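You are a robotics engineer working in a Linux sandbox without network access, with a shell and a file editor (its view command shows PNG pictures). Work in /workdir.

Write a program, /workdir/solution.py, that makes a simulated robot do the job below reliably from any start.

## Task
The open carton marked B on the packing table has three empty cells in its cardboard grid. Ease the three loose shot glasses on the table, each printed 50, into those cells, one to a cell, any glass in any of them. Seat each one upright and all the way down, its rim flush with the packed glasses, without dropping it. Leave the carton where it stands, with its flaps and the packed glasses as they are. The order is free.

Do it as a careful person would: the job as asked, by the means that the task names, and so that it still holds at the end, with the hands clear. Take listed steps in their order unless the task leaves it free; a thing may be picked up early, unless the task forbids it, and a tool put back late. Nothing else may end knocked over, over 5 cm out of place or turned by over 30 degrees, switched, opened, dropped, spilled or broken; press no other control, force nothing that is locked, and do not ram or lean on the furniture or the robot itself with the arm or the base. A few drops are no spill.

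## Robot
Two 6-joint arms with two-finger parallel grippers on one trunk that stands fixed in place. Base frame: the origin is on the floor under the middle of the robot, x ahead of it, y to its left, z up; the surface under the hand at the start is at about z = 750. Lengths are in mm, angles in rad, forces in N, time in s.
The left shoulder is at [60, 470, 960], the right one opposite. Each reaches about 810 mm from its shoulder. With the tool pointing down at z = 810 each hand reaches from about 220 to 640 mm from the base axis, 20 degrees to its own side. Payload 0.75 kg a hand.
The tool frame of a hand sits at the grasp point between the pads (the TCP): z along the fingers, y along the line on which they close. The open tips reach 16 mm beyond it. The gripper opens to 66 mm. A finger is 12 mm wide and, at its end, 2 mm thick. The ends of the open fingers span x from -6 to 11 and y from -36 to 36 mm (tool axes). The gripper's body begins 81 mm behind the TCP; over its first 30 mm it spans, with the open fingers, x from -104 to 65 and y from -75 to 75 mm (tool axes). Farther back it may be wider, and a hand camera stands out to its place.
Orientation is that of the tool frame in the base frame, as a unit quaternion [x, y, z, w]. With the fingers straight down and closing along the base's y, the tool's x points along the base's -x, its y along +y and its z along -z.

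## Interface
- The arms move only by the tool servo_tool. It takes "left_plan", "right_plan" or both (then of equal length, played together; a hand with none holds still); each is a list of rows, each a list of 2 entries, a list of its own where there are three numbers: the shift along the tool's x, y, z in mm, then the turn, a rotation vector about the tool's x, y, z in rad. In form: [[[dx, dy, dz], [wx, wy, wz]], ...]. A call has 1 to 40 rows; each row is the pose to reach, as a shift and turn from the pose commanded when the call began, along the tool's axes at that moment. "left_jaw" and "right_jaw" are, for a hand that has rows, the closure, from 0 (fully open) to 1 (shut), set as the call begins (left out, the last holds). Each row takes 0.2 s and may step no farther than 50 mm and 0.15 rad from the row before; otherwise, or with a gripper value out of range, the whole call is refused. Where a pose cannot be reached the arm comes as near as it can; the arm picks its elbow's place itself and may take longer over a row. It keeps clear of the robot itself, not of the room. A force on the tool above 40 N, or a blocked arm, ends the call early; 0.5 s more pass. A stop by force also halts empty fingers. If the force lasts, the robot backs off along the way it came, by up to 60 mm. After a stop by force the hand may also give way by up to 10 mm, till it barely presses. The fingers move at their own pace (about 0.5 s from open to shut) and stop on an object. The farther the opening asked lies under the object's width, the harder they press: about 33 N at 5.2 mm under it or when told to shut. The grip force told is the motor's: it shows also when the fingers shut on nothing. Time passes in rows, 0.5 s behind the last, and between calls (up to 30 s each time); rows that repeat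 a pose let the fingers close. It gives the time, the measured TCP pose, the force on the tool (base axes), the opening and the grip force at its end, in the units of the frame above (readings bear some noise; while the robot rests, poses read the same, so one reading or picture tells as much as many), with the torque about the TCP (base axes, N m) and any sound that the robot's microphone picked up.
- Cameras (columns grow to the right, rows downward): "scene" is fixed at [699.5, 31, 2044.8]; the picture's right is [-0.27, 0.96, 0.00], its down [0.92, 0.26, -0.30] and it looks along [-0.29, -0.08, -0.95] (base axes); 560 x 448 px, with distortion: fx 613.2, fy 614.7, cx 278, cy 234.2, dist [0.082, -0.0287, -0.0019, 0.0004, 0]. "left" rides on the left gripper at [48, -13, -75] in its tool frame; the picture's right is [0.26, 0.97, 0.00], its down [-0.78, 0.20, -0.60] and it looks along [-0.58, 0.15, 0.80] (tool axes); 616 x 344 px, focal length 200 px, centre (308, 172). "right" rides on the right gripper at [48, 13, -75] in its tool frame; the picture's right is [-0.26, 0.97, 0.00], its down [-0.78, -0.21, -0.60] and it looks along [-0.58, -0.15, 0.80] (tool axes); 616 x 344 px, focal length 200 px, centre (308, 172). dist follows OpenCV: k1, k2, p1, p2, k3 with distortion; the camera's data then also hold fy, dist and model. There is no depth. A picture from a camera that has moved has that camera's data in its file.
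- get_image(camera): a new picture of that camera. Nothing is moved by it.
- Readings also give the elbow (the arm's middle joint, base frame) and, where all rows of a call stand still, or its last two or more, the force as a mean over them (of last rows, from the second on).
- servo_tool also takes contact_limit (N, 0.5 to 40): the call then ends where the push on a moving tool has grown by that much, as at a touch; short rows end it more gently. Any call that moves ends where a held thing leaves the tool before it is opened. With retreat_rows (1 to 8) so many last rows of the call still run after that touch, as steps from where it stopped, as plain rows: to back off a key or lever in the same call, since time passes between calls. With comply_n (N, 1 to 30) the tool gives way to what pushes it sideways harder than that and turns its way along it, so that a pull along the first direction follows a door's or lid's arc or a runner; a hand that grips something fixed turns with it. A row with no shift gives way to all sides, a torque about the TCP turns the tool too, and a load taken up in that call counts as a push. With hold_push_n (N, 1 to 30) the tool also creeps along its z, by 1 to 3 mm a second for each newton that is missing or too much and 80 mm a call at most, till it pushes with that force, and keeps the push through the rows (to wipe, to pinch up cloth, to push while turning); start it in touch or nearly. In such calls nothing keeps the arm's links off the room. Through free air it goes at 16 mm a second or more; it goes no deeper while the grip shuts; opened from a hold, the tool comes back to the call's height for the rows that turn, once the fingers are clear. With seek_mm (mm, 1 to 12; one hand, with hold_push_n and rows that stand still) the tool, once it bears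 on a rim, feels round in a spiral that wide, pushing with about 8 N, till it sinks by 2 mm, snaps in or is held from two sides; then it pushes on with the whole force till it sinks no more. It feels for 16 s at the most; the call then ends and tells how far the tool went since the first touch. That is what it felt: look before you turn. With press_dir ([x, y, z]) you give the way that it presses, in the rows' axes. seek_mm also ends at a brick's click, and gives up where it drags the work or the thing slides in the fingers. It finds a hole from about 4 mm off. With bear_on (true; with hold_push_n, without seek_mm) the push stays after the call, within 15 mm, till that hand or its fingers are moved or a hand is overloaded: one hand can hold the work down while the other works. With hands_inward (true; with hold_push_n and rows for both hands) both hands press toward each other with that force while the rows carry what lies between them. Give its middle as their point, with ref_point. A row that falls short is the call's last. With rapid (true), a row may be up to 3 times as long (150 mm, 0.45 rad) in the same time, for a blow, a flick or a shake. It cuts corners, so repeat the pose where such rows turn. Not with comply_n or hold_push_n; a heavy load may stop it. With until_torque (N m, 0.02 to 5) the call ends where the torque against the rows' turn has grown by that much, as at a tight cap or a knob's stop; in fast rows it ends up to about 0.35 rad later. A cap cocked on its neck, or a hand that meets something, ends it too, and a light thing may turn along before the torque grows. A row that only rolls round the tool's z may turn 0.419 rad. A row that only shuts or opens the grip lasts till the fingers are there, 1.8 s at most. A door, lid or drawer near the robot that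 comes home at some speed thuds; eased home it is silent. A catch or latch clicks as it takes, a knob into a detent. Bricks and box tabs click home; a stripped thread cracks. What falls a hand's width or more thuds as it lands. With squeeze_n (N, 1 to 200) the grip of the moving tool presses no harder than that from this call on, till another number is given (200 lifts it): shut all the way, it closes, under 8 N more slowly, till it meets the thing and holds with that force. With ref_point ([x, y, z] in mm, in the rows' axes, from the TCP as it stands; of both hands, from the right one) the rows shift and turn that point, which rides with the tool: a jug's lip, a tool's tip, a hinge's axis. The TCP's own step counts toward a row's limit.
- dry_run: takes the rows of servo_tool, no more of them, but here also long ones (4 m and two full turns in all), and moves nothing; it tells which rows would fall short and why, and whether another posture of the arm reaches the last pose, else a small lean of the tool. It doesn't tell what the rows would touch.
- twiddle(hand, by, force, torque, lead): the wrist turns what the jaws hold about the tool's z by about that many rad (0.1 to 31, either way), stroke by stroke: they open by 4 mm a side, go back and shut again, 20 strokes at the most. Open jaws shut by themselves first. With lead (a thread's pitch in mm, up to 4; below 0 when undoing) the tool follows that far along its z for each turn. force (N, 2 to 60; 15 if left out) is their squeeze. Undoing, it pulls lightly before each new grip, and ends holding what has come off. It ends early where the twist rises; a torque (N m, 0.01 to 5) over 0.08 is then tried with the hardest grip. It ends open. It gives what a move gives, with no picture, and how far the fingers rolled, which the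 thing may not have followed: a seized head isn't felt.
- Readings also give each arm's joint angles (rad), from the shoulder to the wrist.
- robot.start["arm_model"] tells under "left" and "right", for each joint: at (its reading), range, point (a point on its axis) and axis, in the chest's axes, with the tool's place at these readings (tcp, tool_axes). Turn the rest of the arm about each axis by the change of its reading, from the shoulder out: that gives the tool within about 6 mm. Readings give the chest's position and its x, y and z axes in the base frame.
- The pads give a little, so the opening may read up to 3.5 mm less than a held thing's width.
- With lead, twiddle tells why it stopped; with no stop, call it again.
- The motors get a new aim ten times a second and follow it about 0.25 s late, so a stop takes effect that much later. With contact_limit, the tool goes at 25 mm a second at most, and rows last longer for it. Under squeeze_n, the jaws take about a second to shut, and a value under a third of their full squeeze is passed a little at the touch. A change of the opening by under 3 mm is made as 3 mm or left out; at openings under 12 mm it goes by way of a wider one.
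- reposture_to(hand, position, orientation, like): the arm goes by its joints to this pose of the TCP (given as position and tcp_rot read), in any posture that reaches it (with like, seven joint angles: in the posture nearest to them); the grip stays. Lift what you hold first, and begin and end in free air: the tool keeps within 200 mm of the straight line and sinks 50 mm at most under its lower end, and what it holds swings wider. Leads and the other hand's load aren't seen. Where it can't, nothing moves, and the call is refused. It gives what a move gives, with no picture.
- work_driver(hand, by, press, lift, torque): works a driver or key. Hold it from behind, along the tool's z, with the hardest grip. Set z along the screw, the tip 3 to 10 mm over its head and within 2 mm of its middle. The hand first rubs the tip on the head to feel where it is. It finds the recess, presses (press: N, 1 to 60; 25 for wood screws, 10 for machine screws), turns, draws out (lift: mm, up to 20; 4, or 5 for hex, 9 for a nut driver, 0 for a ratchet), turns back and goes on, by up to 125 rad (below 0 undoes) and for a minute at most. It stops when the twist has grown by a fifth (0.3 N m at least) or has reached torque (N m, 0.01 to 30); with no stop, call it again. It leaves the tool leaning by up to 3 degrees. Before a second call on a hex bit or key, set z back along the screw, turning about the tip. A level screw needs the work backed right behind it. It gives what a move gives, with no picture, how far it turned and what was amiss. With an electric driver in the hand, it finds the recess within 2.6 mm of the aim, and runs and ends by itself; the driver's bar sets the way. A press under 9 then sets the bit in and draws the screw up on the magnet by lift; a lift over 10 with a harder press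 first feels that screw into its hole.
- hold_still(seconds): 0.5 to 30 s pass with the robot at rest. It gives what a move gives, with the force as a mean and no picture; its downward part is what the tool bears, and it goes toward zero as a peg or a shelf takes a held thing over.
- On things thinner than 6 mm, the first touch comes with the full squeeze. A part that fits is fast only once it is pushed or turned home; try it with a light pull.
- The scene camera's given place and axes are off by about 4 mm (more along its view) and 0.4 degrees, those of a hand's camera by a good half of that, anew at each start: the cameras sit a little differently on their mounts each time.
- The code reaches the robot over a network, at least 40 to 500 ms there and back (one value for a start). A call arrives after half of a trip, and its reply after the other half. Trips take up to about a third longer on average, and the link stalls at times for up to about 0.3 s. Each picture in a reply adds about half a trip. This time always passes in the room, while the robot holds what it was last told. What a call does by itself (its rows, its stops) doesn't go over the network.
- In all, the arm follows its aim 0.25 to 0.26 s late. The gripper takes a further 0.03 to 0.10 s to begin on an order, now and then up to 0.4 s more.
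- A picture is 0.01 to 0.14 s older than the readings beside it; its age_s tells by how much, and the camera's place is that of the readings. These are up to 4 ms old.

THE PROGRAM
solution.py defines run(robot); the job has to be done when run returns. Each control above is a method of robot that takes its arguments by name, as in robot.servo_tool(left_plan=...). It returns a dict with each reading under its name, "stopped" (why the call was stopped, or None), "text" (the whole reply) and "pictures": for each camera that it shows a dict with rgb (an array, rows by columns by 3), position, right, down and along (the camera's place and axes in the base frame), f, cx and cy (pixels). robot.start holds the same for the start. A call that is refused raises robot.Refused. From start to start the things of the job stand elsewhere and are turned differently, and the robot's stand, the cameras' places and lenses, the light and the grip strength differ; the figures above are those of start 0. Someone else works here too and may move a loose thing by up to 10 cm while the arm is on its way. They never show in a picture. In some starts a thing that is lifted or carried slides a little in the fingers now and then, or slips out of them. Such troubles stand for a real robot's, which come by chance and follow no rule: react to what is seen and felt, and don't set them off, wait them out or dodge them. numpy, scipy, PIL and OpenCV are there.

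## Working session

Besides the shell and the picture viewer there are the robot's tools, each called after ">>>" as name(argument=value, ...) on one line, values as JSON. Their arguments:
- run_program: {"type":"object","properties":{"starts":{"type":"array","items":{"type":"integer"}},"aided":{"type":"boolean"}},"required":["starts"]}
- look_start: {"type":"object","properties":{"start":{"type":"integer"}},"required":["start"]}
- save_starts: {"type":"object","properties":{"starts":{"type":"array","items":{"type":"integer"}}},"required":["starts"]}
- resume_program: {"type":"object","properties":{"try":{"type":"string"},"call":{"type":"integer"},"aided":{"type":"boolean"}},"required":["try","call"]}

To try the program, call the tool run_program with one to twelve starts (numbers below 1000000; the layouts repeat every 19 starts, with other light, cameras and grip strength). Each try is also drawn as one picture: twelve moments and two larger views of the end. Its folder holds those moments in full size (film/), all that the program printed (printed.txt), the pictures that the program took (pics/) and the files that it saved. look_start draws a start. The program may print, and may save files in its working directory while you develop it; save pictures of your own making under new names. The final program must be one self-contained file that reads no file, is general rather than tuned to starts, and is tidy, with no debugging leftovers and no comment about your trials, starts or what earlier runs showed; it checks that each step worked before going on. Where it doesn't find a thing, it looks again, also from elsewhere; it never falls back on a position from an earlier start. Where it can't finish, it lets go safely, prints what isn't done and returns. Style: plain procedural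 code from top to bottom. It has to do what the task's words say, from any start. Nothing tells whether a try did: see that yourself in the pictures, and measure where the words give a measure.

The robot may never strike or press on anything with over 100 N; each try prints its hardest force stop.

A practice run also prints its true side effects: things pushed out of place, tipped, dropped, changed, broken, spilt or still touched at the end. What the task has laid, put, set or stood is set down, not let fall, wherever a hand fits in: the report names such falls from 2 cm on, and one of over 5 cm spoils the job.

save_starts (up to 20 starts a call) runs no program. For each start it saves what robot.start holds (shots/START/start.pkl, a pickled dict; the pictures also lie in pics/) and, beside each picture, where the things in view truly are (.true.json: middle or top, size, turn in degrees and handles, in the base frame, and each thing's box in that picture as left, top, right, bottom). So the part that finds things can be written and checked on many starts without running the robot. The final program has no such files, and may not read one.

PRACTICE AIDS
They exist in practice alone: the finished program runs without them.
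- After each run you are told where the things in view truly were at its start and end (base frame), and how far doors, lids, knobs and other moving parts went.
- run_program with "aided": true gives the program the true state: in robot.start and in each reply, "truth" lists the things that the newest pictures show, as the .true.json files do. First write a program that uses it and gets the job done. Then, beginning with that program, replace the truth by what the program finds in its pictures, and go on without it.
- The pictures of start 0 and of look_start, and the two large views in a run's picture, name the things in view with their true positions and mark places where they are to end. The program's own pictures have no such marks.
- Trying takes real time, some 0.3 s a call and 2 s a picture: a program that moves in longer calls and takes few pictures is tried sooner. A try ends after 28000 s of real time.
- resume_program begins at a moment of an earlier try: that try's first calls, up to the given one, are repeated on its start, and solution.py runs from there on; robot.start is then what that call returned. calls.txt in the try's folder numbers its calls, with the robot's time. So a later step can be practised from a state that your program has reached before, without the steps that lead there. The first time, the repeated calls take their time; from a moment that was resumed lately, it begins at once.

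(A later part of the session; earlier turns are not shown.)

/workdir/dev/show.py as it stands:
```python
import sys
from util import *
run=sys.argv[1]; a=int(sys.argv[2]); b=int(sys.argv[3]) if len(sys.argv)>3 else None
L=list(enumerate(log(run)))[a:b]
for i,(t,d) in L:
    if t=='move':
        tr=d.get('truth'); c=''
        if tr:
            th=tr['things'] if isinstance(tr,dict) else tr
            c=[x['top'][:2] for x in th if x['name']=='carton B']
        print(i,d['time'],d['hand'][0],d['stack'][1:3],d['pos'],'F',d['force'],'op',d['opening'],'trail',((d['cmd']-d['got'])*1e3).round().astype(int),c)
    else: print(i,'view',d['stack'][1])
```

```bash
cd /workdir/dev; cat p2_vision.py; cat util.py
```

```text
# ------------------------------------------------------------------ pictures

def look(robot, arm):
    """Take a picture with the arm's camera, and the arm's pose with it."""
    return make_view(arm, robot.get_image(camera=arm["name"])["pictures"][arm["name"]])


def make_view(arm, picture):
    axes = np.c_[picture["right"], picture["down"], picture["along"]]
    camera = pose(picture["position"], Rotation.from_matrix(axes).as_matrix())
    arm["joints"] = joints_for(arm, camera @ inverse(arm["stated_mount"]))
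    rgb = np.asarray(picture["rgb"], np.float32)
    # A rim is darker than what is lit, and greyer than what lies in shadow.
    shade = np.log(rgb @ np.float32([0.5, 0.4, 0.1]) + 12)
    warmth = cv2.GaussianBlur(np.log((rgb[..., 0] + 12) / (rgb[..., 2] + 12)), (0, 0), 0.6)
    view = {"arm": arm, "joints": arm["joints"], "opening": arm["opening"], "rgb": rgb,
            "shades": cv2.GaussianBlur(np.dstack([shade, shade + 1.5 * warmth]), (0, 0), 0.5),
            "focal": picture["f"], "centre": np.array([picture["cx"], picture["cy"]]) - 0.5}
    view["free"] = free_of_fingers(view)
    return view


def camera_pose(view):
    arm = view["arm"]
    return tool_pose(arm, view["joints"] + arm["offsets"]) @ arm["mount"]


def project(view, camera, points):
    """Pixels and depths of points, for a camera pose given in the points' frame."""
    local = apply(inverse(camera), points)
    depth = np.maximum(local[..., 2], 1.0)
    return view["focal"] * local[..., :2] / depth[..., None] + view["centre"], depth


def sample(image, pixels):
    return cv2.remap(image, pixels.astype(np.float32), None, cv2.INTER_LINEAR,
                     borderMode=cv2.BORDER_REPLICATE)


def is_free(view, pixels):
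    return sample(view["free"], pixels.reshape(-1, pixels.shape[-2], 2)).reshape(
        pixels.shape[:-1]) > 127


def on_finger(points, opening, side):
    return (points + [0, opening / 2, 0]) * [1, side, 1]


def free_of_fingers(view):
    """Mask of the pixels that the fingers don't cover."""
    hull = np.vstack([FINGER_OUTLINE, [[-12, 15, -15], [24, 30, -40], [24, 4, -40], [-22, 4, -45],
                                       [-22, 30, -45], [22, 40, -60], [-22, 5, -70], [10, 5, -70]]])
    mask = np.zeros(view["rgb"].shape[:2], np.uint8)
    mask[1:-1, 1:-1] = 255
    for side in (1, -1):
        pixels = project(view, view["arm"]["mount"], on_finger(hull, view["opening"], side))[0]
        cv2.fillConvexPoly(mask, cv2.convexHull(np.clip(pixels, -3000, 3000).astype(np.int32)), 0)
    return cv2.erode(mask, np.ones((7, 7), np.uint8))


def normals_at(view, camera, points, tangents):
    pixels, depth = project(view, camera, points)
    along = project(view, camera, points + 0.1 * tangents)[0] - pixels
    along /= np.linalg.norm(along, axis=1, keepdims=True) + 1e-9
    return pixels, depth, along, np.c_[-along[:, 1], along[:, 0]]


def calibrate_mount(arm, views):
    """Find where the camera sits on the hand from the outline of the open fingers."""
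    view = views[0]
    red = np.max([each["rgb"][..., 0] for each in views], axis=0)
    points, tangents = [], []
    for side in (1, -1):
        corners = on_finger(FINGER_OUTLINE, FULL_OPENING, side)
        for start, end, count in zip(corners, corners[1:], (14, 4, 14)):
            points += [start + (end - start) * (k + 1) / (count + 1) for k in range(count)]
            tangents += [(end - start) * side] * count
    points, tangents = np.array(points), np.array(tangents)
    spread = np.array([2.0, 2.0, 2.0, 0.003, 0.003, 0.003])

    def mount(change):
        return arm["stated_mount"] @ pose(change[:3], turn(change[3:]))

    change = np.zeros(6)
    for reach in (16, 10, 5, 3):
        pixels, _, _, normals = normals_at(view, mount(change), points, 0.01 * tangents)
        steps = np.arange(-reach - 1, reach + 1.1, 0.25)
        profile = sample(red, pixels[:, None] + steps[:, None] * normals[:, None])
        rise = profile[:, 8:] - profile[:, :-8]
        found = pixels + steps[4:-4][rise.argmax(axis=1), None] * normals
        clear = rise.max(axis=1) > 20

        def misfit(trial):
            miss = ((project(view, mount(trial), points)[0] - found) * normals).sum(axis=1)
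            return np.r_[miss * clear / 0.4, trial / spread]

        change = least_squares(misfit, change, loss="soft_l1", x_scale=spread).x
    arm["mount"] = mount(change)


# ------------------------------------------------------------- model fitting
# A model is a set of points on thin lines: bright divider tops and dark rims.
# Each point has a tangent, a sign (+1 bright, -1 dark) and the cell it is in.

def rim_model(centre=(0, 0, 0), cell=0, count=72):
    ring = circle(count)
    return {"points": RIM_RADIUS * ring + centre, "tangents": np.cross([0, 0, 1], ring),
            "sign": -np.ones(count), "cell": np.full(count, cell)}


def carton_model(filled):
    lines = [([x, y, DIVIDER_Z], [0, 1, 0]) for x in (-PITCH, 0, PITCH)
             for y in np.arange(-78, 79, 3.0) if abs(abs(y) - PITCH / 2) > 3]
    lines += [([x, y, DIVIDER_Z], [1, 0, 0]) for y in (-PITCH / 2, PITCH / 2)
              for x in np.arange(-105, 106, 3.0) if min(abs(x), abs(abs(x) - PITCH)) > 3]
    parts = [{"points": [line[0] for line in lines], "tangents": [line[1] for line in lines],
              "sign": np.ones(len(lines)), "cell": np.full(len(lines), -1)}]
    parts += [rim_model(CELLS[cell], cell, 40) for cell in filled]
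    return {key: np.concatenate([part[key] for part in parts]) for key in parts[0]}


def find_lines(view, camera, points, tangents, sign, reach):
    """For each point, the offset in pixels to the nearest thin line and its contrast."""
    pixels, depth, along, normals = normals_at(view, camera, points, tangents)
    flank = np.clip(np.where(sign > 0, 1.0, 0.65) * view["focal"] / depth + 1.1, 1.6, 4.0)
    steps = np.arange(-np.ceil(2 * reach) - 1, np.ceil(2 * reach) + 1.1, 0.5)

    def profile(offset):
        spots = pixels[:, None] + (steps + offset[:, None])[..., None] * normals[:, None]
        total = sum(sample(view["shades"], spots + k * along[:, None]) for k in (-1.2, 0, 1.2))
        return np.where(sign[:, None, None] > 0, total[..., :1], -total) / 3

    middle, left, right = profile(0 * flank), profile(-flank), profile(flank)
    contrasts = np.minimum(middle - left, middle - right)
    contrast = contrasts.max(axis=2)
    ridge = middle - (left + right) / 2
    merit = np.sqrt(np.maximum(contrast, 0)) * np.exp(-0.5 * (steps / (1.5 * reach)) ** 2)
    rows = np.arange(len(points))
    best = np.clip(merit.argmax(axis=1), 2, len(steps) - 3)
    best += np.argmax([contrast[rows, best + k] for k in (-1, 0, 1)], axis=0) - 1
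    channel = contrasts[rows, best].argmax(axis=1)
    before, peak, after = (ridge[rows, best + k, channel] for k in (-1, 0, 1))
    fine = 0.5 * (before - after) / np.minimum(before - 2 * peak + after, -1e-6)
    visible = is_free(view, pixels) & (depth > 20)
    return steps[best] + 0.5 * np.clip(fine, -1, 1), contrast[rows, best], normals, visible


def fit_model(view, model, guess, spread, reaches=(6, 4, 3, 2, 1.5, 1.2, 1.2)):
    """Fit a model's pose; spread is how far the guess may be off, in mm and in rad.

    Gives the pose, and for each point whether it is in view and whether it is matched.
    """
    camera, frame = camera_pose(view), guess
    prior = np.diag(np.repeat(np.array(spread, float), 3) ** -2)
    for reach in reaches:
        points = apply(frame, model["points"])
        offset, contrast, normals, visible = find_lines(
            view, camera, points, model["tangents"] @ frame[:3, :3].T, model["sign"], reach)
        local = apply(inverse(camera), points)
        depth = np.maximum(local[:, 2], 1.0)
        slope = np.c_[normals, -(normals * local[:, :2]).sum(axis=1) / depth]
        slope = (view["focal"] / depth[:, None] * slope) @ camera[:3, :3].T
        jacobian = np.c_[slope, np.cross(points - frame[:3, 3], slope)]
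        drift = np.r_[frame[:3, 3] - guess[:3, 3], turn_vector(frame[:3, :3] @ guess[:3, :3].T)]
        weight = np.clip(contrast / 0.15, 0, 1) * visible
        change = np.zeros(6)
        for _ in range(5):
            robust = weight / (1 + ((offset - jacobian @ change) / (0.45 * reach)) ** 2)
            change = np.linalg.solve(jacobian.T @ (jacobian * robust[:, None]) + prior,
                                     jacobian.T @ (robust * offset) - prior @ drift)
        frame = pose(frame[:3, 3] + change[:3], turn(change[3:]) @ frame[:3, :3])
    matched = visible & (contrast > 0.04) & (np.abs(offset - jacobian @ change) < 0.8)
    return {"pose": frame, "visible": visible, "matched": matched, "count": int(matched.sum()),
            "share": matched.sum() / max(visible.sum(), 1)}


def top_view(view, frame, half_size, scale):
    """The picture as seen from above on the frame's x-y plane, and where it is valid."""
    ticks = np.arange(-half_size, half_size + scale / 2, scale)
    grid = np.stack(np.meshgrid(ticks, ticks, [0.0], indexing="ij"), axis=-1)[:, :, 0]
    pixels, depth = project(view, inverse(frame) @ camera_pose(view), grid)
    valid = is_free(view, pixels) & (depth > 20)
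    return sample(view["shades"], pixels), valid, apply(frame, grid)


def slide(image, shift):
    """The image whose every pixel holds the value found that many rows and columns on."""
    matrix = np.float32([[1, 0, -shift[1]], [0, 1, -shift[0]]])
    return cv2.warpAffine(image, matrix, image.shape[1::-1])


def ridge_map(image, valid, across, limit):
    contrast = image - np.maximum(slide(image, across), slide(image, -np.array(across)))
    return np.float32(np.clip(np.atleast_3d(contrast).max(axis=2) / limit, 0, 1) * valid)


def peaks(score, count, gap):
    score = score.copy()
    for _ in range(count):
        row, column = np.unravel_index(score.argmax(), score.shape)
        yield score[row, column], row, column
        score[max(row - gap, 0):row + gap + 1, max(column - gap, 0):column + gap + 1] = -np.inf


def ground_below(view, height):
    """A level frame at that height, under the part of the picture that is clear."""
    camera = camera_pose(view)
    ray = camera[:3, :3] @ [0, -0.45, 1]
    return pose(camera[:3, 3] + ray * (height - camera[2, 3]) / ray[2])


# ---------------------------------------------------------------- the carton

def search_grid(view):
    """Look all over the picture for the grid, which may be found off by whole cells."""
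    scale, guesses = 2.0, []
    for heading in np.radians(np.arange(-45, 45, 5)):
        frame = ground_below(view, PACKED_RIM_Z + DIVIDER_Z) @ pose(rotation=turn_z(heading))
        shades, valid, spots = top_view(view, frame, 380, scale)
        image = shades[..., 0].copy()
        cross = cv2.dilate(ridge_map(image, valid, (1.5, 0), 0.25), np.ones((4, 1), np.uint8))
        along = cv2.dilate(ridge_map(image, valid, (0, 1.5), 0.25), np.ones((1, 4), np.uint8))
        cross = cv2.blur(cross, (int(2 * HALF_WIDTH / scale), 1))
        along = cv2.blur(along, (1, int(2 * HALF_LENGTH / scale)))
        score = (sum(slide(cross, (k * PITCH / scale, 0)) for k in (-1, 0, 1))
                 + sum(slide(along, (0, k * PITCH / scale)) for k in (-0.5, 0.5)))
        guesses += [(value, pose(spots[row, column] - [0, 0, DIVIDER_Z], turn_z(heading)))
                    for value, row, column in peaks(score, 3, 12)]
    guesses.sort(key=lambda guess: -guess[0])
    model = carton_model(range(len(CELLS)))
    fits = [fit_model(view, model, guess, (20, 0.06)) for _, guess in guesses[:8]]
    fits = [fit for fit in fits if fit["count"] > 170 and fit["share"] > 0.42
            and abs(fit["pose"][2, 3] - PACKED_RIM_Z) < 45 and fit["pose"][2, 2] > 0.985]
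    return max(fits, key=lambda fit: fit["count"], default=None)


def grid_moves():
    """The shifts and quarter turns that lay the grid onto itself."""
    return [pose([(x + quarter / 2) * PITCH, (y + quarter / 2) * PITCH, 0],
                 turn_z(quarter * np.pi / 2))
            for quarter in (-1, 0, 1) for x in range(-3, 4) for y in range(-3, 4)]


def align_grid(frame, reference):
    """Of the frames with the same grid, the one nearest to the reference."""
    return min((frame @ step for step in grid_moves()),
               key=lambda other: np.abs(apply(other, CELLS) - apply(reference, CELLS)).sum())


def carton_in(view):
    return camera_pose(view) @ view["carton"]


def place_carton(views):
    """Settle which part of the grid is the carton, and which way round it stands."""
    model = carton_model(range(len(CELLS)))
    divider = model["cell"] < 0

    def fits_after(step, reaches):
        return [fit_model(view, model, carton_in(view) @ step, (3, 0.02), reaches)
                for view in views]

    def merit(step):
        return sum(fit["count"] - 0.4 * (fit["visible"] & ~fit["matched"] & divider).sum()
                   for fit in fits_after(step, (2,)))

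    def redness(fits, side):
        strip = np.array([[x, side * (HALF_WIDTH + out), WALL_Z + 0.18 * out]
                          for x in range(-90, 91, 10) for out in (78, 85, 92)])
        values = []
        for view, fit in zip(views, fits):
            pixels = project(view, camera_pose(view), apply(fit["pose"], strip))[0]
            colours = sample(view["rgb"], pixels[None])[0][is_free(view, pixels)]
            values += list((colours[:, 0] + 10) / (colours[:, 2] + 10))
        return np.median(values) if values else np.nan

    step = max((step for step in grid_moves() if step[1, 0] > -0.5), key=merit)
    fits = fits_after(step, (3, 2, 1.5, 1.2, 1.2))
    # Beyond the narrow flap lies the table, which is redder than the wide flap.
    half_turn = np.pi if redness(fits, 1) < redness(fits, -1) else 0.0
    for view, fit in zip(views, fits):
        view["carton"] = inverse(camera_pose(view)) @ fit["pose"] @ pose(rotation=turn_z(half_turn))


def cell_evidence(views):
    """For each cell: how many points of a rim there are in view, and how many are matched."""
    model = carton_model(range(len(CELLS)))
    fits = [fit_model(view, model, carton_in(view), (1, 0.005), (1.2,)) for view in views]
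    return [np.array([sum(fit[key][model["cell"] == cell].sum() for fit in fits)
                      for cell in range(len(CELLS))]) for key in ("visible", "matched")]


def track_carton(view, filled, guess, wander):
    """Fit the carton near where it is expected, give or take wander; None if it isn't there."""
    model = carton_model(filled)
    shifts = [np.zeros(3)] + [ring * 6.0 * way for ring in range(1, int(wander / 6) + 1)
                              for way in circle(6 * ring)]
    fits = [fit_model(view, model, shifted(guess, shift), (10, 0.05)) for shift in shifts]
    best = max(fits, key=lambda fit: fit["count"])
    expected = np.linalg.norm(best["pose"][:3, 3] - guess[:3, 3]) < 3
    return best if best["count"] > 90 and best["share"] > (0.3 if expected else 0.42) else None


def calibrate_joints(arm, views):
    """Find the joints' offsets with which all these views show one level carton."""
    spread = np.array([0.012, 0.012, 0.012, 0.04, 0.04, 0.04, 4.0])

    def carton(values):
        return pose([values[7], values[8], PACKED_RIM_Z + values[6]], turn_z(values[9]))

    def misfit(values):
        misses = [inverse(carton(values)) @ tool_pose(arm, view["joints"] + values[:6])
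                  @ arm["mount"] @ view["carton"] for view in views]
        return np.concatenate([np.r_[miss[:3, 3] / 1.0, turn_vector(miss[:3, :3]) / 0.005]
                               for miss in misses] + [values[:7] / spread])

    seen = carton_in(views[0])
    first = np.r_[arm["offsets"], 0, seen[:2, 3], heading_of(seen)]
    values = least_squares(misfit, first, loss="soft_l1", x_scale=np.r_[spread, 5, 5, 0.04]).x
    arm["offsets"], arm["carton"] = values[:6], carton(values)
    arm["table_z"] = TABLE_Z + values[6]


# --------------------------------------------------------------- the glasses

def search_rims(view, height, half_size=330):
    """Fits of all the level rims at about that height in the picture."""
    scale, ways = 1.25, circle(24)
    image, valid, spots = top_view(view, ground_below(view, height), half_size, scale)
    score, seen = np.zeros(valid.shape, np.float32), np.zeros(valid.shape, np.float32)
    for way in ways[:12, :2]:
        ridge = cv2.dilate(ridge_map(-image, valid, 2.6 / scale * way, 0.1),
                           np.ones((2, 2), np.uint8))
        for offset in (RIM_RADIUS / scale * way, -RIM_RADIUS / scale * way):
            score += slide(ridge, offset)
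            seen += slide(np.float32(valid), offset)
    score = score / np.maximum(seen, 0.7 * len(ways))
    fits = [fit_model(view, rim_model(), pose(spots[row, column]), (8, 0.004), (2, 1.5, 1.2, 1.2))
            for value, row, column in peaks(score, 20, 24) if value > 0.25]
    return [fit for fit in fits if fit["count"] >= 26 and fit["share"] > 0.45]


import cv2,pickle,numpy as np
np.set_printoptions(suppress=True,precision=2,linewidth=200)
def pics(run):
    L=pickle.load(open(f'/workdir/runs/{run}/log.pkl','rb')); out={}
    for i,(t,d) in enumerate(L):
        if t.startswith('pic_'):
            if 'cmd' in L[i-1][1]: d['r']=L[i-1][1]
            out[t[4:]]=d
    return out
def grid(ims,n,path='/workdir/tmp/h.png'):
    ims=list(ims)
    while len(ims)%n: ims.append(np.zeros_like(ims[0]))
    cv2.imwrite(path,np.vstack([np.hstack(ims[i:i+n]) for i in range(0,len(ims),n)]))
def log(run): return pickle.load(open(f'/workdir/runs/{run}/log.pkl','rb'))
def views(run,share=False):
    import core
    out=[]; arms={}
    for i,(t,d) in enumerate(log(run)):
        if t!='view': continue
        arm=dict(d['arm'],sightings=[])
        if share:
            op=arm['opening']; arm=arms.setdefault(arm['name'],arm); arm['opening']=op
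        v=core.make_view(arm,d['pic']); v['id']=i; v['stack']=d['stack']; out.append(v)
    return out
def bgr(v,s=1): return cv2.resize(v['rgb'][:,:,::-1].astype(np.uint8),None,fx=s,fy=s,interpolation=cv2.INTER_CUBIC)
def draw(im,v,model,fit,s=1):
    import core
    u=core.project(v,core.camera_pose(v),core.apply(fit['pose'],model['points']))[0]
    for a,o,g in zip(u,fit['visible'],fit['matched']):
        if o: cv2.circle(im,tuple(((a+.5)*s-.5).round().astype(int)),0 if s<2 else 1,(0,255,0) if g else (0,0,255),-1)
```

```bash
cd /workdir; ls runs | tail -20; cat runs/012_start10010/out.txt | cut -c1-170 | tail -90
```

```text
010_start2
010_start6
010_start7
010_start8
011_start0
011_start108
011_start131
011_start25
011_start46
011_start69
012_start1001
012_start10010
012_start2002
012_start3003
012_start4004
012_start5005
012_start6006
012_start7007
012_start8008
012_start9009
[66]    low 19.0 [ 1.1  -1.1  -1.12]
[67]    low 11.0 [-0.27  0.34  1.55]
[68]    low 7.0 [-0.8  -0.4  -1.44]
[69]    low 4.0 [-0.31 -0.99 -0.96]
[69]   release at [3.  1.4] for 4.0
[70]   opened 53.6 0.1
[71]    creep [0.75 0.03 0.1 ]
[72]    creep [-0.7  -1.57  1.91]
[73]    creep [-0.78 -0.53  4.01]
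[74]    creep [-0.37 -0.18  5.2 ]
[75]    creep [ 0.48 -0.42  8.  ]
[76]    creep [-0.53  0.11 12.1 ]
[80]   carton (289, (0.64), ([-0.08, -0.27, -0.13]), ([ 0.08, -0.04]))
[80]   seated 55 0.76 [-1.53 -1.16  0.53] [54, 55, 50, 48, 12, 10, 10, 14, 16, 8, 10, 5, 6, 6, 6, 7, 9, 6, 7, 5]
[83]   option left [379. 311. 811.] 8 [  0. -26. -55.] [42.4  1.3]
[85]   over [379.09 311.36 810.54] sees [([377.55, 311.29, 810.57]), ([430.37, 235.35, 811.28])]
[87]    see (72, (1.0))
[87]   rim [-0.02 -0.12  0.17]
[92]    see (72, (1.0))
[92]   rim [-0.23  0.01 -0.12]
[94]    see (58, (1.0))
[94]   held [ 3.73 -0.02  9.69] depth 6.3 axis [0.37 0.41] 49.7
[96]    see (58, (1.0))
[96]   held [ 3.69 -0.06  9.7 ] depth 6.3 axis [ 0.79 -0.72] 49.7
[99]    low 90.0 [ 0.91 -2.77  1.45]
[100]    see (55, (0.95))
[100]   held [3.75 0.01 9.38] depth 6.6 axis [ 0.35 -0.03] 49.7
[100]   carton (249, (0.54), ([ 0.3 , -0.31, -0.66]), ([0.23, 0.13]))
[101]    low 80.0 [-0.75  0.39 -0.53]
[102]    low 72.5 [0.34 0.37 0.33]
[103]    low 65.8 [ 0.12 -0.16  0.16]
[104]    low 59.0 [ 0.73 -0.85  2.06]
[105]    low 54.0 [-2.82  1.91 -4.37]
[106]    low 42.6 [ 1.75 -1.96  3.56]
[107]    low 39.2 [ 0.23  0.13 -1.07]
[108]    see (47, (0.82))
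[108]   held [ 3.87 -0.08  9.05] depth 6.9 axis [ 0.75 -0.53] 49.7
[109]    low 31.0 [ 0.11  0.65 -0.22]
[110]    low 18.0 [ 1.01 -0.95  2.58]
[111]    low 10.0 [-1.77  1.06 -2.31]
[112]    low 6.0 [0.02 0.16 0.41]
[113]    low 3.0 [ 0.74 -0.55  0.81]
[114]    low 3.0 [-0.6   0.63 -1.95]
[114]   release at [1. 1.] for 3.0
[115]   opened 53.7 0.3
[116]    creep [0.28 0.4  1.23]
[117]    creep [-1.13  1.    3.24]
[118]    creep [ 0.61 -0.63  7.12]
[119]    creep [ 0.78 -0.69 10.39]
[120]    creep [ 0.26  0.14 13.28]
[124]   carton (260, (0.63), ([0.38, 0.07, 0.38]), ([0.34, 0.27]))
[124]   seated 46 0.64 [ 1.05 -0.27  0.97] [46, 46, 39, 40, 40, 29, 24, 26, 25, 26, 21, 18, 23, 10, 8, 8, 3, 7, 10, 10]
[126]   option left [430. 235. 811.] 6 [ 21. -53. -48.] [9.9 1.2]
[128]   over [430.37 235.35 811.28] sees [([430.75, 235.4 , 811.48])]
[130]    see (63, (0.88))
[130]   rim [-0.12  0.35  0.02]
[135]    see (56, (0.78))
[135]   rim [ 0.48 -0.7  -0.74]
[139]    see (40, (0.73))
[139]   held [ 1.02  0.06 10.42] depth 5.9 axis [-0.27  0.24] 49.6
[141]    see (48, (0.87))
[141]   held [ 1.1  -0.04 10.03] depth 6.3 axis [ 1.1 -0.4] 49.6
[144]    low 90.0 [ 0.75 -2.95  4.22]
[145]    see (53, (0.96))
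[145]   held [ 1.11 -0.09  9.96] depth 6.3 axis [0.05 0.85] 49.6
[145]   carton (120, (0.58), ([ 0.85, -1.14, -0.37]), ([0.14, 0.33]))
[146]    low 80.0 [ 0.24  0.36 -2.37]
[147]    low 70.6 [0.1  0.39 0.76]
[148]    low 64.4 [ 0.44 -0.14  1.35]
[149]    low 58.7 [-0.19 -0.22 -0.5 ]
[150]    low 51.2 [-0.34  0.1  -0.26]
[151]    low 44.0 [ 0.58  0.48 -0.73]
[152]    see (52, (0.95))
[152]   held [ 1.06 -0.1  10.07] depth 6.2 axis [-0.14 -0.19] 49.6
[153]    low 32.0 [ 0.92 -0.25  0.96]
[154]    low 19.0 [-1.34  1.2  -2.33]
[155]    low 11.0 [0.44 0.01 0.69]
[156]    low 7.0 [-1.04  0.68 -1.63]
[157]    low 4.0 [ 1.4  -0.3   1.48]
[158]    low 4.0 [ 0.27  0.59 -2.41]
[158]   release at [1.6 0.8] for 4.0
[159]   opened 53.6 0.1
[160]    creep [-0.06 -0.4   0.66]
[161]    creep [-0.79  0.79  0.97]
[162]    creep [-0.45  0.5   3.31]
[163]    creep [ 0.27 -0.64  8.2 ]
[164]    creep [ 0.01 -0.68 13.2 ]
[168]   carton (159, (0.55), ([-0.61,  0.56,  0.17]), ([-0.04,  0.22]))
[168]   seated 55 0.76 [0.56 1.12 1.54] [52, 54, 55, 54, 10, 12, 15, 16, 8, 5, 9, 6, 5, 4, 5, 4, 4, 2, 3, 2]
[170] All cells hold a glass, flush with the packed ones.
```

```bash
cd /workdir; cat runs/012_start10010/out.txt | cut -c1-170 | head -75 | tail -50; cat runs/012_start10010/printed.txt | cut -c1-400 | tail -20
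```

```text
[63]    low 45.8 [-0.07  0.75 -0.4 ]
[64]    see (40, (0.73))
[64]   held [1.74 0.07 9.45] depth 6.7 axis [ 0.32 -0.12] 49.6
[65]    low 32.0 [-0.1  -0.06 -0.17]
[66]    low 19.0 [ 1.1  -1.1  -1.12]
[67]    low 11.0 [-0.27  0.34  1.55]
[68]    low 7.0 [-0.8  -0.4  -1.44]
[69]    low 4.0 [-0.31 -0.99 -0.96]
[69]   release at [3.  1.4] for 4.0
[70]   opened 53.6 0.1
[71]    creep [0.75 0.03 0.1 ]
[72]    creep [-0.7  -1.57  1.91]
[73]    creep [-0.78 -0.53  4.01]
[74]    creep [-0.37 -0.18  5.2 ]
[75]    creep [ 0.48 -0.42  8.  ]
[76]    creep [-0.53  0.11 12.1 ]
[80]   carton (289, (0.64), ([-0.08, -0.27, -0.13]), ([ 0.08, -0.04]))
[80]   seated 55 0.76 [-1.53 -1.16  0.53] [54, 55, 50, 48, 12, 10, 10, 14, 16, 8, 10, 5, 6, 6, 6, 7, 9, 6, 7, 5]
[83]   option left [379. 311. 811.] 8 [  0. -26. -55.] [42.4  1.3]
[85]   over [379.09 311.36 810.54] sees [([377.55, 311.29, 810.57]), ([430.37, 235.35, 811.28])]
[87]    see (72, (1.0))
[87]   rim [-0.02 -0.12  0.17]
[92]    see (72, (1.0))
[92]   rim [-0.23  0.01 -0.12]
[94]    see (58, (1.0))
[94]   held [ 3.73 -0.02  9.69] depth 6.3 axis [0.37 0.41] 49.7
[96]    see (58, (1.0))
[96]   held [ 3.69 -0.06  9.7 ] depth 6.3 axis [ 0.79 -0.72] 49.7
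[99]    low 90.0 [ 0.91 -2.77  1.45]
[100]    see (55, (0.95))
[100]   held [3.75 0.01 9.38] depth 6.6 axis [ 0.35 -0.03] 49.7
[100]   carton (249, (0.54), ([ 0.3 , -0.31, -0.66]), ([0.23, 0.13]))
[101]    low 80.0 [-0.75  0.39 -0.53]
[102]    low 72.5 [0.34 0.37 0.33]
[103]    low 65.8 [ 0.12 -0.16  0.16]
[104]    low 59.0 [ 0.73 -0.85  2.06]
[105]    low 54.0 [-2.82  1.91 -4.37]
[106]    low 42.6 [ 1.75 -1.96  3.56]
[107]    low 39.2 [ 0.23  0.13 -1.07]
[108]    see (47, (0.82))
[108]   held [ 3.87 -0.08  9.05] depth 6.9 axis [ 0.75 -0.53] 49.7
[109]    low 31.0 [ 0.11  0.65 -0.22]
[110]    low 18.0 [ 1.01 -0.95  2.58]
[111]    low 10.0 [-1.77  1.06 -2.31]
[112]    low 6.0 [0.02 0.16 0.41]
[113]    low 3.0 [ 0.74 -0.55  0.81]
[114]    low 3.0 [-0.6   0.63 -1.95]
[114]   release at [1. 1.] for 3.0
[115]   opened 53.7 0.3
[116]    creep [0.28 0.4  1.23]
All cells hold a glass, flush with the packed ones.
```

```bash
cd /workdir; cat runs/012_start10010/out.txt | cut -c1-170 | head -26; ls runs/012_start10010; cat runs/012_start10010/calls.txt | head -5;  cat runs/012_start10010/calls.txt | tail -3
```

```text
[22] calib right [244] [  0.   2.   2. -13.   5.   1.] [420.66  25.51 815.42] -0.6 [ 1.3  -0.52  3.16]
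[22] calib left [196] [  -0.    9.    6. -134.   49.    9.] [412.33  44.45 816.06] -2.5 [-3.39 -0.24  6.54]
[40] calib right [442, 408, 363, 332, 244] [ -0.   0.   2. -15.   4.  -8.] [419.66  25.39 815.81] 0.0 [ 1.3  -0.52  3.16]
[40] calib left [463, 439, 410, 348, 196] [   0.    6.    5. -120.   61.   87.] [421.62  46.96 814.99] 1.7 [-3.39 -0.24  6.54]
[40] cells 215/316 195/314 173/259 207/368 18/372 188/364 24/336 152/334 20/332 147/286 152/320 153/309
[40] glasses [(([432., 236., 811.]), 134), (([379., 311., 811.]), 103), (([ 338., -262.,  811.]), 31)]
[40]   option right [ 338. -262.  811.] 4 [15. 37. 50.] [47.5  2.2]
[42]   over [ 337.76 -262.04  810.78] sees [([ 337.67, -261.84,  812.94])]
[44]    see (72, (1.0))
[44]   rim [ 0.26  0.01 -0.42]
[49]    see (62, (0.86))
[49]   rim [0.16 0.06 0.23]
[51]    see (44, (0.8))
[51]   held [1.81 0.05 9.4 ] depth 6.7 axis [-0.03 -0.08] 49.6
[53]    see (46, (0.84))
[53]   held [1.81 0.04 9.3 ] depth 6.8 axis [0.2  0.09] 49.6
[56]    low 90.0 [0.82 2.66 1.86]
[57]    see (50, (0.91))
[57]   held [1.77 0.05 9.46] depth 6.6 axis [-0.38  0.17] 49.6
[57]   carton (254, (0.54), ([ 0.27,  0.43, -0.12]), ([0.23, 0.13]))
[58]    low 80.0 [-1.65  0.33 -1.4 ]
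[59]    low 71.6 [ 0.57 -0.23  2.4 ]
[60]    low 67.0 [ 0.64 -0.23 -0.2 ]
[61]    low 59.8 [-0.88 -0.16 -0.4 ]
[62]    low 52.4 [-0.5   0.25  0.4 ]
[63]    low 45.8 [-0.07  0.75 -0.4 ]
calls.txt
film
film.png
log.pkl
out.txt
pics
printed.txt
solution.py
1 3.9 s servo_tool
2 4.1 s get_image
3 7.2 s servo_tool
4 7.4 s get_image
5 9.8 s servo_tool
168 308.9 s get_image
169 311.7 s servo_tool
170 316.4 s servo_tool
```

```bash
cd /workdir; grep -c . runs/012*/out.txt; grep -E "RETRY|SET DOWN|FAILED|not held" runs/01[12]*/out.txt | cut -c1-160; grep -E "held \[" runs/012_start10010/out.txt | cut -c1-120
```

```text
runs/012_start1001/out.txt:125
runs/012_start10010/out.txt:119
runs/012_start2002/out.txt:120
runs/012_start3003/out.txt:123
runs/012_start4004/out.txt:135
runs/012_start5005/out.txt:134
runs/012_start6006/out.txt:133
runs/012_start7007/out.txt:128
runs/012_start8008/out.txt:133
runs/012_start9009/out.txt:148
runs/012_start4004/out.txt:[124] FAILED
runs/012_start5005/out.txt:[82] FAILED
runs/012_start6006/out.txt:[87] FAILED
runs/012_start8008/out.txt:[134] FAILED
runs/012_start9009/out.txt:[82] FAILED
runs/012_start9009/out.txt:[148]   RETRY ENTRY True ((42.353904079075846), (8.284007541535049))
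[51]   held [1.81 0.05 9.4 ] depth 6.7 axis [-0.03 -0.08] 49.6
[53]   held [1.81 0.04 9.3 ] depth 6.8 axis [0.2  0.09] 49.6
[57]   held [1.77 0.05 9.46] depth 6.6 axis [-0.38  0.17] 49.6
[64]   held [1.74 0.07 9.45] depth 6.7 axis [ 0.32 -0.12] 49.6
[94]   held [ 3.73 -0.02  9.69] depth 6.3 axis [0.37 0.41] 49.7
[96]   held [ 3.69 -0.06  9.7 ] depth 6.3 axis [ 0.79 -0.72] 49.7
[100]   held [3.75 0.01 9.38] depth 6.6 axis [ 0.35 -0.03] 49.7
[108]   held [ 3.87 -0.08  9.05] depth 6.9 axis [ 0.75 -0.53] 49.7
[139]   held [ 1.02  0.06 10.42] depth 5.9 axis [-0.27  0.24] 49.6
[141]   held [ 1.1  -0.04 10.03] depth 6.3 axis [ 1.1 -0.4] 49.6
[145]   held [ 1.11 -0.09  9.96] depth 6.3 axis [0.05 0.85] 49.6
[152]   held [ 1.06 -0.1  10.07] depth 6.2 axis [-0.14 -0.19] 49.6
```

```bash
cd /workdir; sed -n '/\[122\]/,/\[175\]/p' runs/012_start9009/out.txt | cut -c1-150; grep -E "option" runs/012_start9009/out.txt
```

```text
[41]   option right [ 436. -336.  814.] 6 [ 0. 59. 58.] [9.2 1.6]
[123]   option left [380. 256. 815.] 4 [ 24. -40. -46.] [55.9  1.7]
[186]   option left [278. 175. 815.] 8 [ 18. -54. -63.] [77.7 -0.5]
```

```bash
cd /workdir; grep -E "seated" runs/01[12]*/out.txt | cut -c6-190 | sed 's/out.txt//'
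```

```text
011_start0/:[80]   seated 49 0.68 [1.69 2.05 0.98] [49, 48, 47, 46, 45, 42, 29, 29, 31, 22, 23, 24, 23, 18, 11, 12, 14, 10, 6, 8]
011_start0/:[129]   seated 58 0.81 [-2.73  1.94  1.22] [56, 56, 58, 17, 19, 17, 17, 11, 9, 9, 6, 10, 10, 12, 17, 19, 9, 11, 11, 11]
011_start0/:[184]   seated 48 0.67 [0.24 0.59 0.46] [48, 48, 47, 11, 19, 15, 12, 9, 8, 8, 10, 11, 13, 12, 24, 29, 19, 11, 22, 20]
011_start108/:[83]   seated 51 0.71 [-0.4   1.1   1.22] [50, 51, 49, 39, 41, 26, 28, 20, 23, 23, 20, 17, 19, 9, 11, 9, 6, 4, 14, 12]
011_start108/:[124]   seated 56 0.78 [1.23 0.32 1.95] [51, 52, 56, 52, 49, 26, 29, 29, 24, 27, 22, 20, 19, 12, 4, 6, 6, 9, 14, 11]
011_start108/:[176]   seated 63 0.88 [0.42 2.18 1.58] [59, 62, 63, 62, 31, 17, 18, 17, 12, 10, 11, 8, 9, 9, 8, 10, 9, 9, 12, 7]
011_start131/:[86]   seated 47 0.65 [-1.77  2.24  0.8 ] [46, 47, 42, 28, 8, 9, 5, 5, 7, 9, 8, 4, 3, 5, 11, 9, 9, 8, 6, 8]
011_start131/:[130]   seated 51 0.71 [-1.79 -0.38  0.75] [51, 51, 51, 43, 35, 32, 30, 15, 16, 21, 19, 20, 7, 6, 7, 5, 6, 5, 6, 13]
011_start131/:[175]   seated 46 0.64 [-2.1  -1.22  0.33] [46, 41, 35, 35, 16, 17, 16, 15, 5, 6, 6, 8, 8, 7, 5, 14, 17, 11, 9, 12]
011_start25/:[82]   seated 59 0.82 [ 0.71 -0.98  1.51] [55, 58, 59, 59, 59, 33, 29, 22, 24, 25, 18, 19, 20, 15, 9, 12, 10, 4, 13, 13]
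011_start25/:[136]   seated 61 0.85 [ 0.28 -0.68  0.58] [61, 59, 59, 58, 37, 37, 24, 15, 14, 9, 8, 5, 9, 13, 8, 12, 9, 11, 8, 11]
011_start25/:[184]   seated 59 0.82 [0.19 1.15 1.05] [58, 59, 58, 58, 13, 14, 18, 16, 8, 11, 6, 6, 11, 10, 5, 7, 5, 5, 3, 6]
011_start46/:[83]   seated 57 0.79 [-0.18 -1.25  2.3 ] [56, 55, 55, 57, 39, 31, 36, 33, 29, 27, 24, 25, 25, 12, 7, 9, 8, 12, 12, 11]
011_start46/:[135]   seated 45 0.62 [ 0.34 -0.01  1.44] [44, 45, 45, 36, 27, 28, 23, 26, 30, 34, 33, 26, 26, 6, 10, 7, 5, 5, 15, 10]
011_start46/:[187]   seated 53 0.74 [-2.35  0.81  1.79] [50, 50, 52, 53, 13, 13, 15, 13, 12, 10, 6, 11, 8, 9, 8, 8, 7, 9, 8, 7]
011_start69/:[82]   seated 57 0.79 [-0.45  0.41  1.41] [57, 57, 57, 57, 50, 27, 24, 21, 21, 26, 23, 25, 21, 15, 11, 12, 13, 9, 10, 16]
011_start69/:[123]   seated 65 0.9 [0.3  0.65 1.75] [64, 62, 62, 65, 62, 25, 24, 16, 14, 10, 11, 10, 10, 11, 7, 6, 8, 5, 7, 9]
011_start69/:[167]   seated 61 0.85 [-2.18 -0.32  1.1 ] [60, 59, 61, 58, 43, 13, 10, 10, 13, 9, 6, 15, 12, 10, 13, 15, 12, 15, 13, 11]
012_start1001/:[81]   seated 49 0.68 [0.02 0.2  1.04] [49, 47, 49, 48, 38, 23, 25, 17, 22, 23, 27, 29, 28, 22, 5, 6, 3, 4, 11, 10]
012_start1001/:[124]   seated 55 0.76 [ 1.05 -0.95  2.11] [51, 50, 55, 49, 39, 30, 23, 28, 30, 27, 25, 24, 17, 7, 10, 7, 8, 11, 12, 15]
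012_start1001/:[173]   seated 57 0.79 [-0.16 -0.04  0.88] [57, 56, 57, 56, 54, 33, 23, 18, 6, 4, 8, 7, 9, 14, 13, 13, 12, 21, 8, 11]
012_start10010/:[80]   seated 55 0.76 [-1.53 -1.16  0.53] [54, 55, 50, 48, 12, 10, 10, 14, 16, 8, 10, 5, 6, 6, 6, 7, 9, 6, 7, 5]
012_start10010/:[124]   seated 46 0.64 [ 1.05 -0.27  0.97] [46, 46, 39, 40, 40, 29, 24, 26, 25, 26, 21, 18, 23, 10, 8, 8, 3, 7, 10, 10]
012_start10010/:[168]   seated 55 0.76 [0.56 1.12 1.54] [52, 54, 55, 54, 10, 12, 15, 16, 8, 5, 9, 6, 5, 4, 5, 4, 4, 2, 3, 2]
012_start2002/:[83]   seated 56 0.78 [-1.06 -1.21  1.17] [53, 56, 55, 54, 48, 27, 24, 24, 16, 23, 12, 12, 6, 6, 6, 7, 4, 6, 7, 8]
012_start2002/:[128]   seated 47 0.65 [1.36 0.64 0.83] [47, 47, 47, 36, 38, 26, 30, 26, 34, 34, 26, 19, 20, 17, 13, 16, 13, 6, 4, 6]
012_start2002/:[170]   seated 53 0.74 [ 0.18 -1.79  1.09] [51, 53, 53, 49, 44, 28, 27, 24, 21, 16, 17, 22, 22, 12, 7, 7, 5, 6, 13, 11]
012_start3003/:[83]   seated 49 0.68 [-0.92 -0.97  0.74] [49, 47, 46, 46, 42, 30, 25, 21, 15, 19, 23, 23, 23, 10, 7, 5, 5, 2, 10, 13]
012_start3003/:[128]   seated 47 0.65 [-1.71  0.73  2.26] [44, 46, 47, 45, 15, 15, 12, 12, 11, 9, 8, 6, 12, 11, 10, 12, 4, 7, 6, 7]
012_start3003/:[174]   seated 45 0.62 [-1.87  0.55 -0.04] [45, 45, 40, 38, 10, 11, 10, 10, 9, 10, 10, 9, 10, 7, 10, 10, 9, 11, 8, 9]
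012_start4004/:[81]   seated 62 0.86 [ 0.99 -0.85  2.48] [54, 56, 60, 62, 62, 38, 29, 29, 30, 25, 23, 26, 16, 12, 8, 5, 5, 9, 7, 9]
012_start4004/:[122]   seated 44 0.61 [-1.13 -1.71  5.41] [40, 36, 42, 44, 25, 30, 29, 32, 33, 27, 25, 25, 24, 6, 12, 4, 11, 10, 8, 10]
012_start4004/:[212]   seated 55 0.76 [ 0.37 -0.96  2.03] [51, 54, 55, 54, 43, 34, 26, 27, 29, 24, 14, 15, 16, 12, 9, 10, 9, 4, 11, 12]
012_start5005/:[80]   seated 48 0.67 [-1.05 -1.65  6.21] [44, 42, 44, 47, 48, 23, 21, 25, 26, 28, 24, 20, 19, 17, 15, 7, 4, 5, 10, 11]
012_start5005/:[163]   seated 63 0.88 [ 0.18 -0.62  1.4 ] [62, 63, 62, 61, 54, 38, 24, 28, 27, 25, 22, 25, 16, 13, 11, 9, 11, 10, 12, 8]
012_start5005/:[214]   seated 65 0.9 [-0.86 -0.57  1.34] [64, 62, 65, 64, 51, 36, 13, 19, 11, 5, 14, 12, 10, 6, 8, 10, 11, 13, 9, 7]
012_start6006/:[85]   seated 58 0.81 [-0.08 -0.01  3.23] [56, 56, 56, 56, 58, 33, 31, 26, 23, 27, 30, 23, 20, 6, 7, 7, 6, 6, 6, 8]
012_start6006/:[169]   seated 55 0.76 [ 0.71 -1.39  0.53] [55, 53, 52, 48, 45, 24, 25, 18, 29, 23, 14, 15, 15, 12, 14, 13, 5, 9, 8, 10]
012_start6006/:[211]   seated 53 0.74 [-0.32  0.03  1.4 ] [49, 50, 53, 45, 33, 37, 28, 24, 26, 25, 28, 9, 9, 10, 5, 5, 15, 12, 12, 14]
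012_start7007/:[82]   seated 54 0.75 [-0.45  0.17  2.03] [52, 52, 54, 54, 42, 26, 26, 34, 32, 28, 28, 27, 22, 17, 12, 4, 9, 11, 5, 12]
012_start7007/:[126]   seated 59 0.82 [0.03 0.93 1.32] [56, 58, 59, 59, 56, 28, 27, 16, 17, 17, 20, 21, 14, 8, 7, 5, 4, 5, 7, 11]
012_start7007/:[175]   seated 66 0.92 [-0.11  2.31  2.88] [57, 59, 60, 63, 66, 36, 14, 18, 18, 15, 12, 5, 10, 7, 9, 5, 4, 8, 11, 9]
012_start8008/:[83]   seated 58 0.81 [-0.04  0.37  1.09] [57, 58, 58, 58, 55, 36, 16, 20, 17, 7, 4, 6, 6, 8, 9, 3, 7, 4, 6, 5]
012_start8008/:[132]   seated 46 0.64 [-1.69 -1.38  6.42] [37, 42, 42, 46, 45, 23, 23, 23, 22, 23, 24, 20, 23, 25, 13, 7, 3, 9, 5, 15]
012_start8008/:[216]   seated 64 0.89 [0.14 0.82 2.29] [58, 58, 58, 64, 57, 38, 31, 20, 21, 20, 14, 5, 7, 7, 6, 9, 16, 14, 16, 15]
012_start9009/:[80]   seated 48 0.67 [-1.79 -1.01  3.39] [46, 47, 46, 46, 48, 30, 22, 20, 20, 25, 27, 21, 10, 10, 11, 8, 9, 4, 6, 11]
012_start9009/:[183]   seated 59 0.82 [-2.75  2.76  1.44] [58, 57, 59, 9, 14, 20, 14, 12, 9, 6, 9, 5, 10, 14, 19, 16, 13, 9, 6, 6]
012_start9009/:[228]   seated 56 0.78 [-1.66  1.27  0.62] [55, 56, 56, 54, 14, 13, 11, 13, 14, 13, 8, 8, 17, 11, 9, 9, 13, 14, 12, 15]
```

```bash
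cd /workdir; awk '/^\[123\]/{f=1} /^\[184\]/{f=0} f' runs/012_start9009/out.txt | cut -c1-130; cd dev; python3 show.py 012_start9009 138 150 | cut -c1-220
```

```text
[123] calib right [531, 523, 503, 474, 327, 325, 269, 230] [  0.  -2.   2. -13. -58.  16.] [ 364.87 -103.75  817.1 ] -0.4 [-1.36  
[123] calib left [496, 495, 413, 383, 343, 312, 245] [ -0.  -4.  -5. -47. -32.   6.] [367.39 -92.41 818.21] 0.7 [ 5.5  -0.6  -5.71
[123] cells 286/349 300/377 350/418 339/464 39/496 376/462 255/457 318/443 41/418 305/435 307/411 257/346
[123] glasses [(([277., 174., 811.]), 96), (([380., 256., 815.]), 95)]
[123]   option left [380. 256. 815.] 4 [ 24. -40. -46.] [55.9  1.7]
[125]   over [379.83 255.73 815.15] sees [([380.01, 256.88, 815.31]), ([277.85, 174.81, 815.08])]
[127]    see (70, (0.97))
[127]   rim [ 0.31  0.01 -0.01]
[132]    see (61, (0.85))
[132]   rim [-0.03 -0.22 -0.34]
[135]    see (42, (0.79))
[135]   held [-0.44  0.11 10.95] depth 6.0 axis [-2.    1.01] 48.4
[137]    see (51, (1.0))
[137]   held [ 0.47 -0.03  9.44] depth 7.0 axis [ 1.4  -1.56] 48.4
[140]    low 90.0 [-0.22 -2.95  2.5 ]
[141]    see (51, (1.0))
[141]   held [ 0.49 -0.09  9.44] depth 7.0 axis [-0.91  0.05] 48.4
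[141]   carton (303, (0.61), ([ 0.34, -0.18, -0.58]), ([ 0.08, -0.41]))
[142]    low 80.0 [1.24 0.01 1.69]
[143]    low 74.7 [-0.77  0.12 -1.68]
[144]    low 66.0 [-0.21  0.93 -0.31]
[145]    low 58.7 [ 0.24 -0.64 -0.36]
[146]    low 51.3 [ 0.38 -0.77  1.71]
[147]    low 46.1 [-0.02  1.29 -1.3 ]
[148]    see (36, (0.67))
[148]   held [-1.73  0.4  12.55] depth 4.8 axis [-3.5  3.5] 48.4
[148]   RETRY ENTRY True ((42.353904079075846), (8.284007541535049))
[149]    creep [-0.47  2.08  3.5 ]
[150]    creep [-0.36  1.88  5.11]
[151]    creep [ 0.14 -0.27 10.93]
[152]    creep [ 0.46  0.93 15.19]
[153]    creep [-0.54  0.17 23.28]
[154]    creep [-0.52 -0.15 36.14]
[155]    creep [ 0.06 -0.53 42.85]
[156]    creep [ 1.55  0.57 45.19]
[157]    low 90.0 [ 0.97 -3.09 14.5 ]
[158]    see (50, (0.94))
[158]   held [-0.1   0.08 10.67] depth 6.1 axis [ 2.09 -1.62] 48.4
[158]   carton (291, (0.56), ([-0.13,  0.09,  0.66]), ([ 0.17, -0.14]))
[159]    low 80.0 [ -0.03   1.21 -11.63]
[160]    low 61.4 [1.12 0.51 1.16]
[161]    low 55.5 [-0.12 -1.19  2.16]
[162]    low 50.7 [ 0.83 -1.64  7.56]
[163]    low 57.7 [-0.15  1.4   1.25]
[164]    low 52.0 [ 0.18 -0.28  0.19]
[165]    low 45.2 [ 0.55 -1.92  1.88]
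[166]    low 40.1 [-0.85  0.4  -2.57]
[167]    see (40, (0.74))
[167]   held [-0.29  0.13 10.44] depth 6.4 axis [-0.73  0.83] 48.4
[168]    low 32.5 [-0.63  1.76 -0.16]
[169]    low 19.5 [ 0.34 -2.44  0.26]
[170]    low 11.5 [1.3  1.11 2.95]
[171]    low 7.5 [ 0.13  0.4  -0.16]
[172]    low 4.5 [-0.43 -0.28  0.24]
[172]   release at [4.7 0.3] for 4.5
[173]   opened 52.2 0.0
[174]    creep [-0.29  0.96 -0.53]
[175]    creep [-0.49  0.86 -0.23]
[176]    creep [-0.59  0.25  0.37]
[177]    creep [-0.3   0.48  3.33]
[178]    creep [-0.25  1.25  5.13]
[179]    creep [ 0.01 -1.99 11.35]
[183]   carton (286, (0.54), ([-0.19,  0.05, -1.13]), ([ 0.34, -0.29]))
[183]   seated 59 0.82 [-2.75  2.76  1.44] [58, 57, 59, 9, 14, 20, 14, 12, 9, 6, 9, 5, 10, 14, 19, 16, 13, 9, 6, 6]
[186]   option left [278. 175. 815.] 8 [ 18. -54. -63.] [77.7 -0.5]
[188]   over [277.85 174.81 815.08] sees [([277.44, 175.14, 814.82])]
[190]    see (72, (1.0))
[190]   rim [ 0.31 -0.27 -0.17]
[195]    see (71, (0.99))
[195]   rim [ 0.05 -0.38  0.02]
[198]    see (52, (0.98))
[198]   held [ 1.42 -0.02  9.03] depth 7.1 axis [-0.16  0.15] 49.6
[200]    see (40, (0.73))
[200]   held [1.32 0.08 9.2 ] depth 7.0 axis [ 0.15 -0.64] 49.6
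[203]    low 90.0 [ 2.22 -3.36  4.97]
[204]    see (48, (0.91))
[204]   held [1.47 0.01 8.96] depth 7.2 axis [-0.3   0.13] 49.6
[204]   carton (256, (0.46), ([-0.46,  0.37,  0.99]), ([-0.04, -1.13]))
[205]    low 80.0 [-1.15  0.95 -6.15]
[206]    low 66.8 [-0.41 -0.98  3.91]
[207]    low 63.8 [-0.87  1.49 -1.28]
[208]    low 62.0 [ 0.79 -0.46  0.24]
[209]    low 55.2 [ 1.08 -0.67  1.54]
[210]    low 49.8 [ 0.68 -0.1   1.95]
[211]    low 44.7 [-0.32  0.78 -1.13]
[212]    see (37, (0.69))
[212]   held [1.37 0.02 9.16] depth 7.0 axis [ 0.11 -0.04] 49.6
[213]    low 32.5 [ 0.46 -0.49  1.31]
[214]    low 19.5 [-0.14  0.03 -0.31]
[215]    low 11.5 [ 0.   -0.17 -0.09]
[216]    low 7.5 [-0.95  1.17 -1.58]
[217]    low 4.5 [-0.95  1.07 -0.2 ]
[217]   release at [4.3 2. ] for 4.5
[218]   opened 53.6 0.1
[219]    creep [-0.62  0.6   0.14]
[220]    creep [-0.07  0.73  0.02]
[221]    creep [-1.07 -1.09  1.82]
[222]    creep [ 0.26 -1.35  4.77]
[223]    creep [ 0.56 -1.85 10.67]
[224]    creep [-0.69  0.51 12.58]
[228]   carton (249, (0.5), ([ 0.3 , -0.72, -0.57]), ([-0.28, -0.65]))
[228]   seated 56 0.78 [-1.66  1.27  0.62] [55, 56, 56, 54, 14, 13, 11, 13, 14, 13, 8, 8, 17, 11, 9, 9, 13, 14, 12, 15]
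[231] All cells hold a glass, flush with the packed ones.
138 287.0 l ['move', 'carry'] [331.0, -86.6, 921.6] F [-12.5, 28.5, -6.1] op 48.4 trail [ 3  3  2  4 -7  2] 
139 288.8 l ['nudge', 'lower'] [326.4, -89.6, 911.9] F [3.2, -7.9, 5.6] op 48.4 trail [ -2   2  16  11 -12  -5] 
140 view seat_glass
141 291.1 l ['nudge', 'lower'] [329.2, -87.0, 900.8] F [2.3, -6.3, 5.2] op 48.4 trail [ -4   0  25  11 -20  -3] 
142 292.5 l ['nudge', 'lower'] [327.7, -86.5, 892.2] F [2.7, -7.5, 5.7] op 48.4 trail [  0   2  14   4 -10  -1] 
143 293.9 l ['nudge', 'lower'] [328.1, -86.1, 884.9] F [0.2, 2.4, 4.4] op 48.4 trail [  1   3  15   5 -15  -4] 
144 295.3 l ['nudge', 'lower'] [328.5, -87.2, 877.5] F [2.7, -7.2, 5.8] op 48.4 trail [ -2   1  17   6 -13  -4] 
145 296.7 l ['nudge', 'lower'] [328.7, -87.0, 872.2] F [1.8, -6.2, 4.6] op 48.4 trail [-2  4 15  4 -9 -2] 
146 298.1 l ['nudge', 'lower'] [328.5, -85.3, 864.0] F [0.2, -1.1, 4.0] op 48.4 trail [-2  5 10  5 -8 -1] 
147 view seat_glass
148 299.9 l ['nudge', 'creep'] [328.1, -83.8, 867.2] F [-6.1, 13.1, -6.1] op 48.4 trail [ -1 -27  10   5 -14  -1] 
149 301.3 l ['nudge', 'creep'] [328.2, -84.0, 868.8] F [-3.0, 6.7, -8.4] op 48.4 trail [  0 -36   8   4 -16  -2] 
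```

>>> save_starts(starts=[25,46,69,108,131,1001,2002,3003,4004,5005,6006,7007,8008,9009,10010])

```text
shots/25: start.pkl, pics/000_scene.true.json, pics/000_right.true.json, pics/000_left.true.json
shots/46: start.pkl, pics/000_scene.true.json, pics/000_right.true.json, pics/000_left.true.json
shots/69: start.pkl, pics/000_scene.true.json, pics/000_right.true.json, pics/000_left.true.json
shots/108: start.pkl, pics/000_scene.true.json, pics/000_right.true.json, pics/000_left.true.json
shots/131: start.pkl, pics/000_scene.true.json, pics/000_right.true.json, pics/000_left.true.json
shots/1001: start.pkl, pics/000_scene.true.json, pics/000_right.true.json, pics/000_left.true.json
shots/2002: start.pkl, pics/000_scene.true.json, pics/000_right.true.json, pics/000_left.true.json
shots/3003: start.pkl, pics/000_scene.true.json, pics/000_right.true.json, pics/000_left.true.json
shots/4004: start.pkl, pics/000_scene.true.json, pics/000_right.true.json, pics/000_left.true.json
shots/5005: start.pkl, pics/000_scene.true.json, pics/000_right.true.json, pics/000_left.true.json
shots/6006: start.pkl, pics/000_scene.true.json, pics/000_right.true.json, pics/000_left.true.json
shots/7007: start.pkl, pics/000_scene.true.json, pics/000_right.true.json, pics/000_left.true.json
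shots/8008: start.pkl, pics/000_scene.true.json, pics/000_right.true.json, pics/000_left.true.json
shots/9009: start.pkl, pics/000_scene.true.json, pics/000_right.true.json, pics/000_left.true.json
shots/10010: start.pkl, pics/000_scene.true.json, pics/000_right.true.json, pics/000_left.true.json
```

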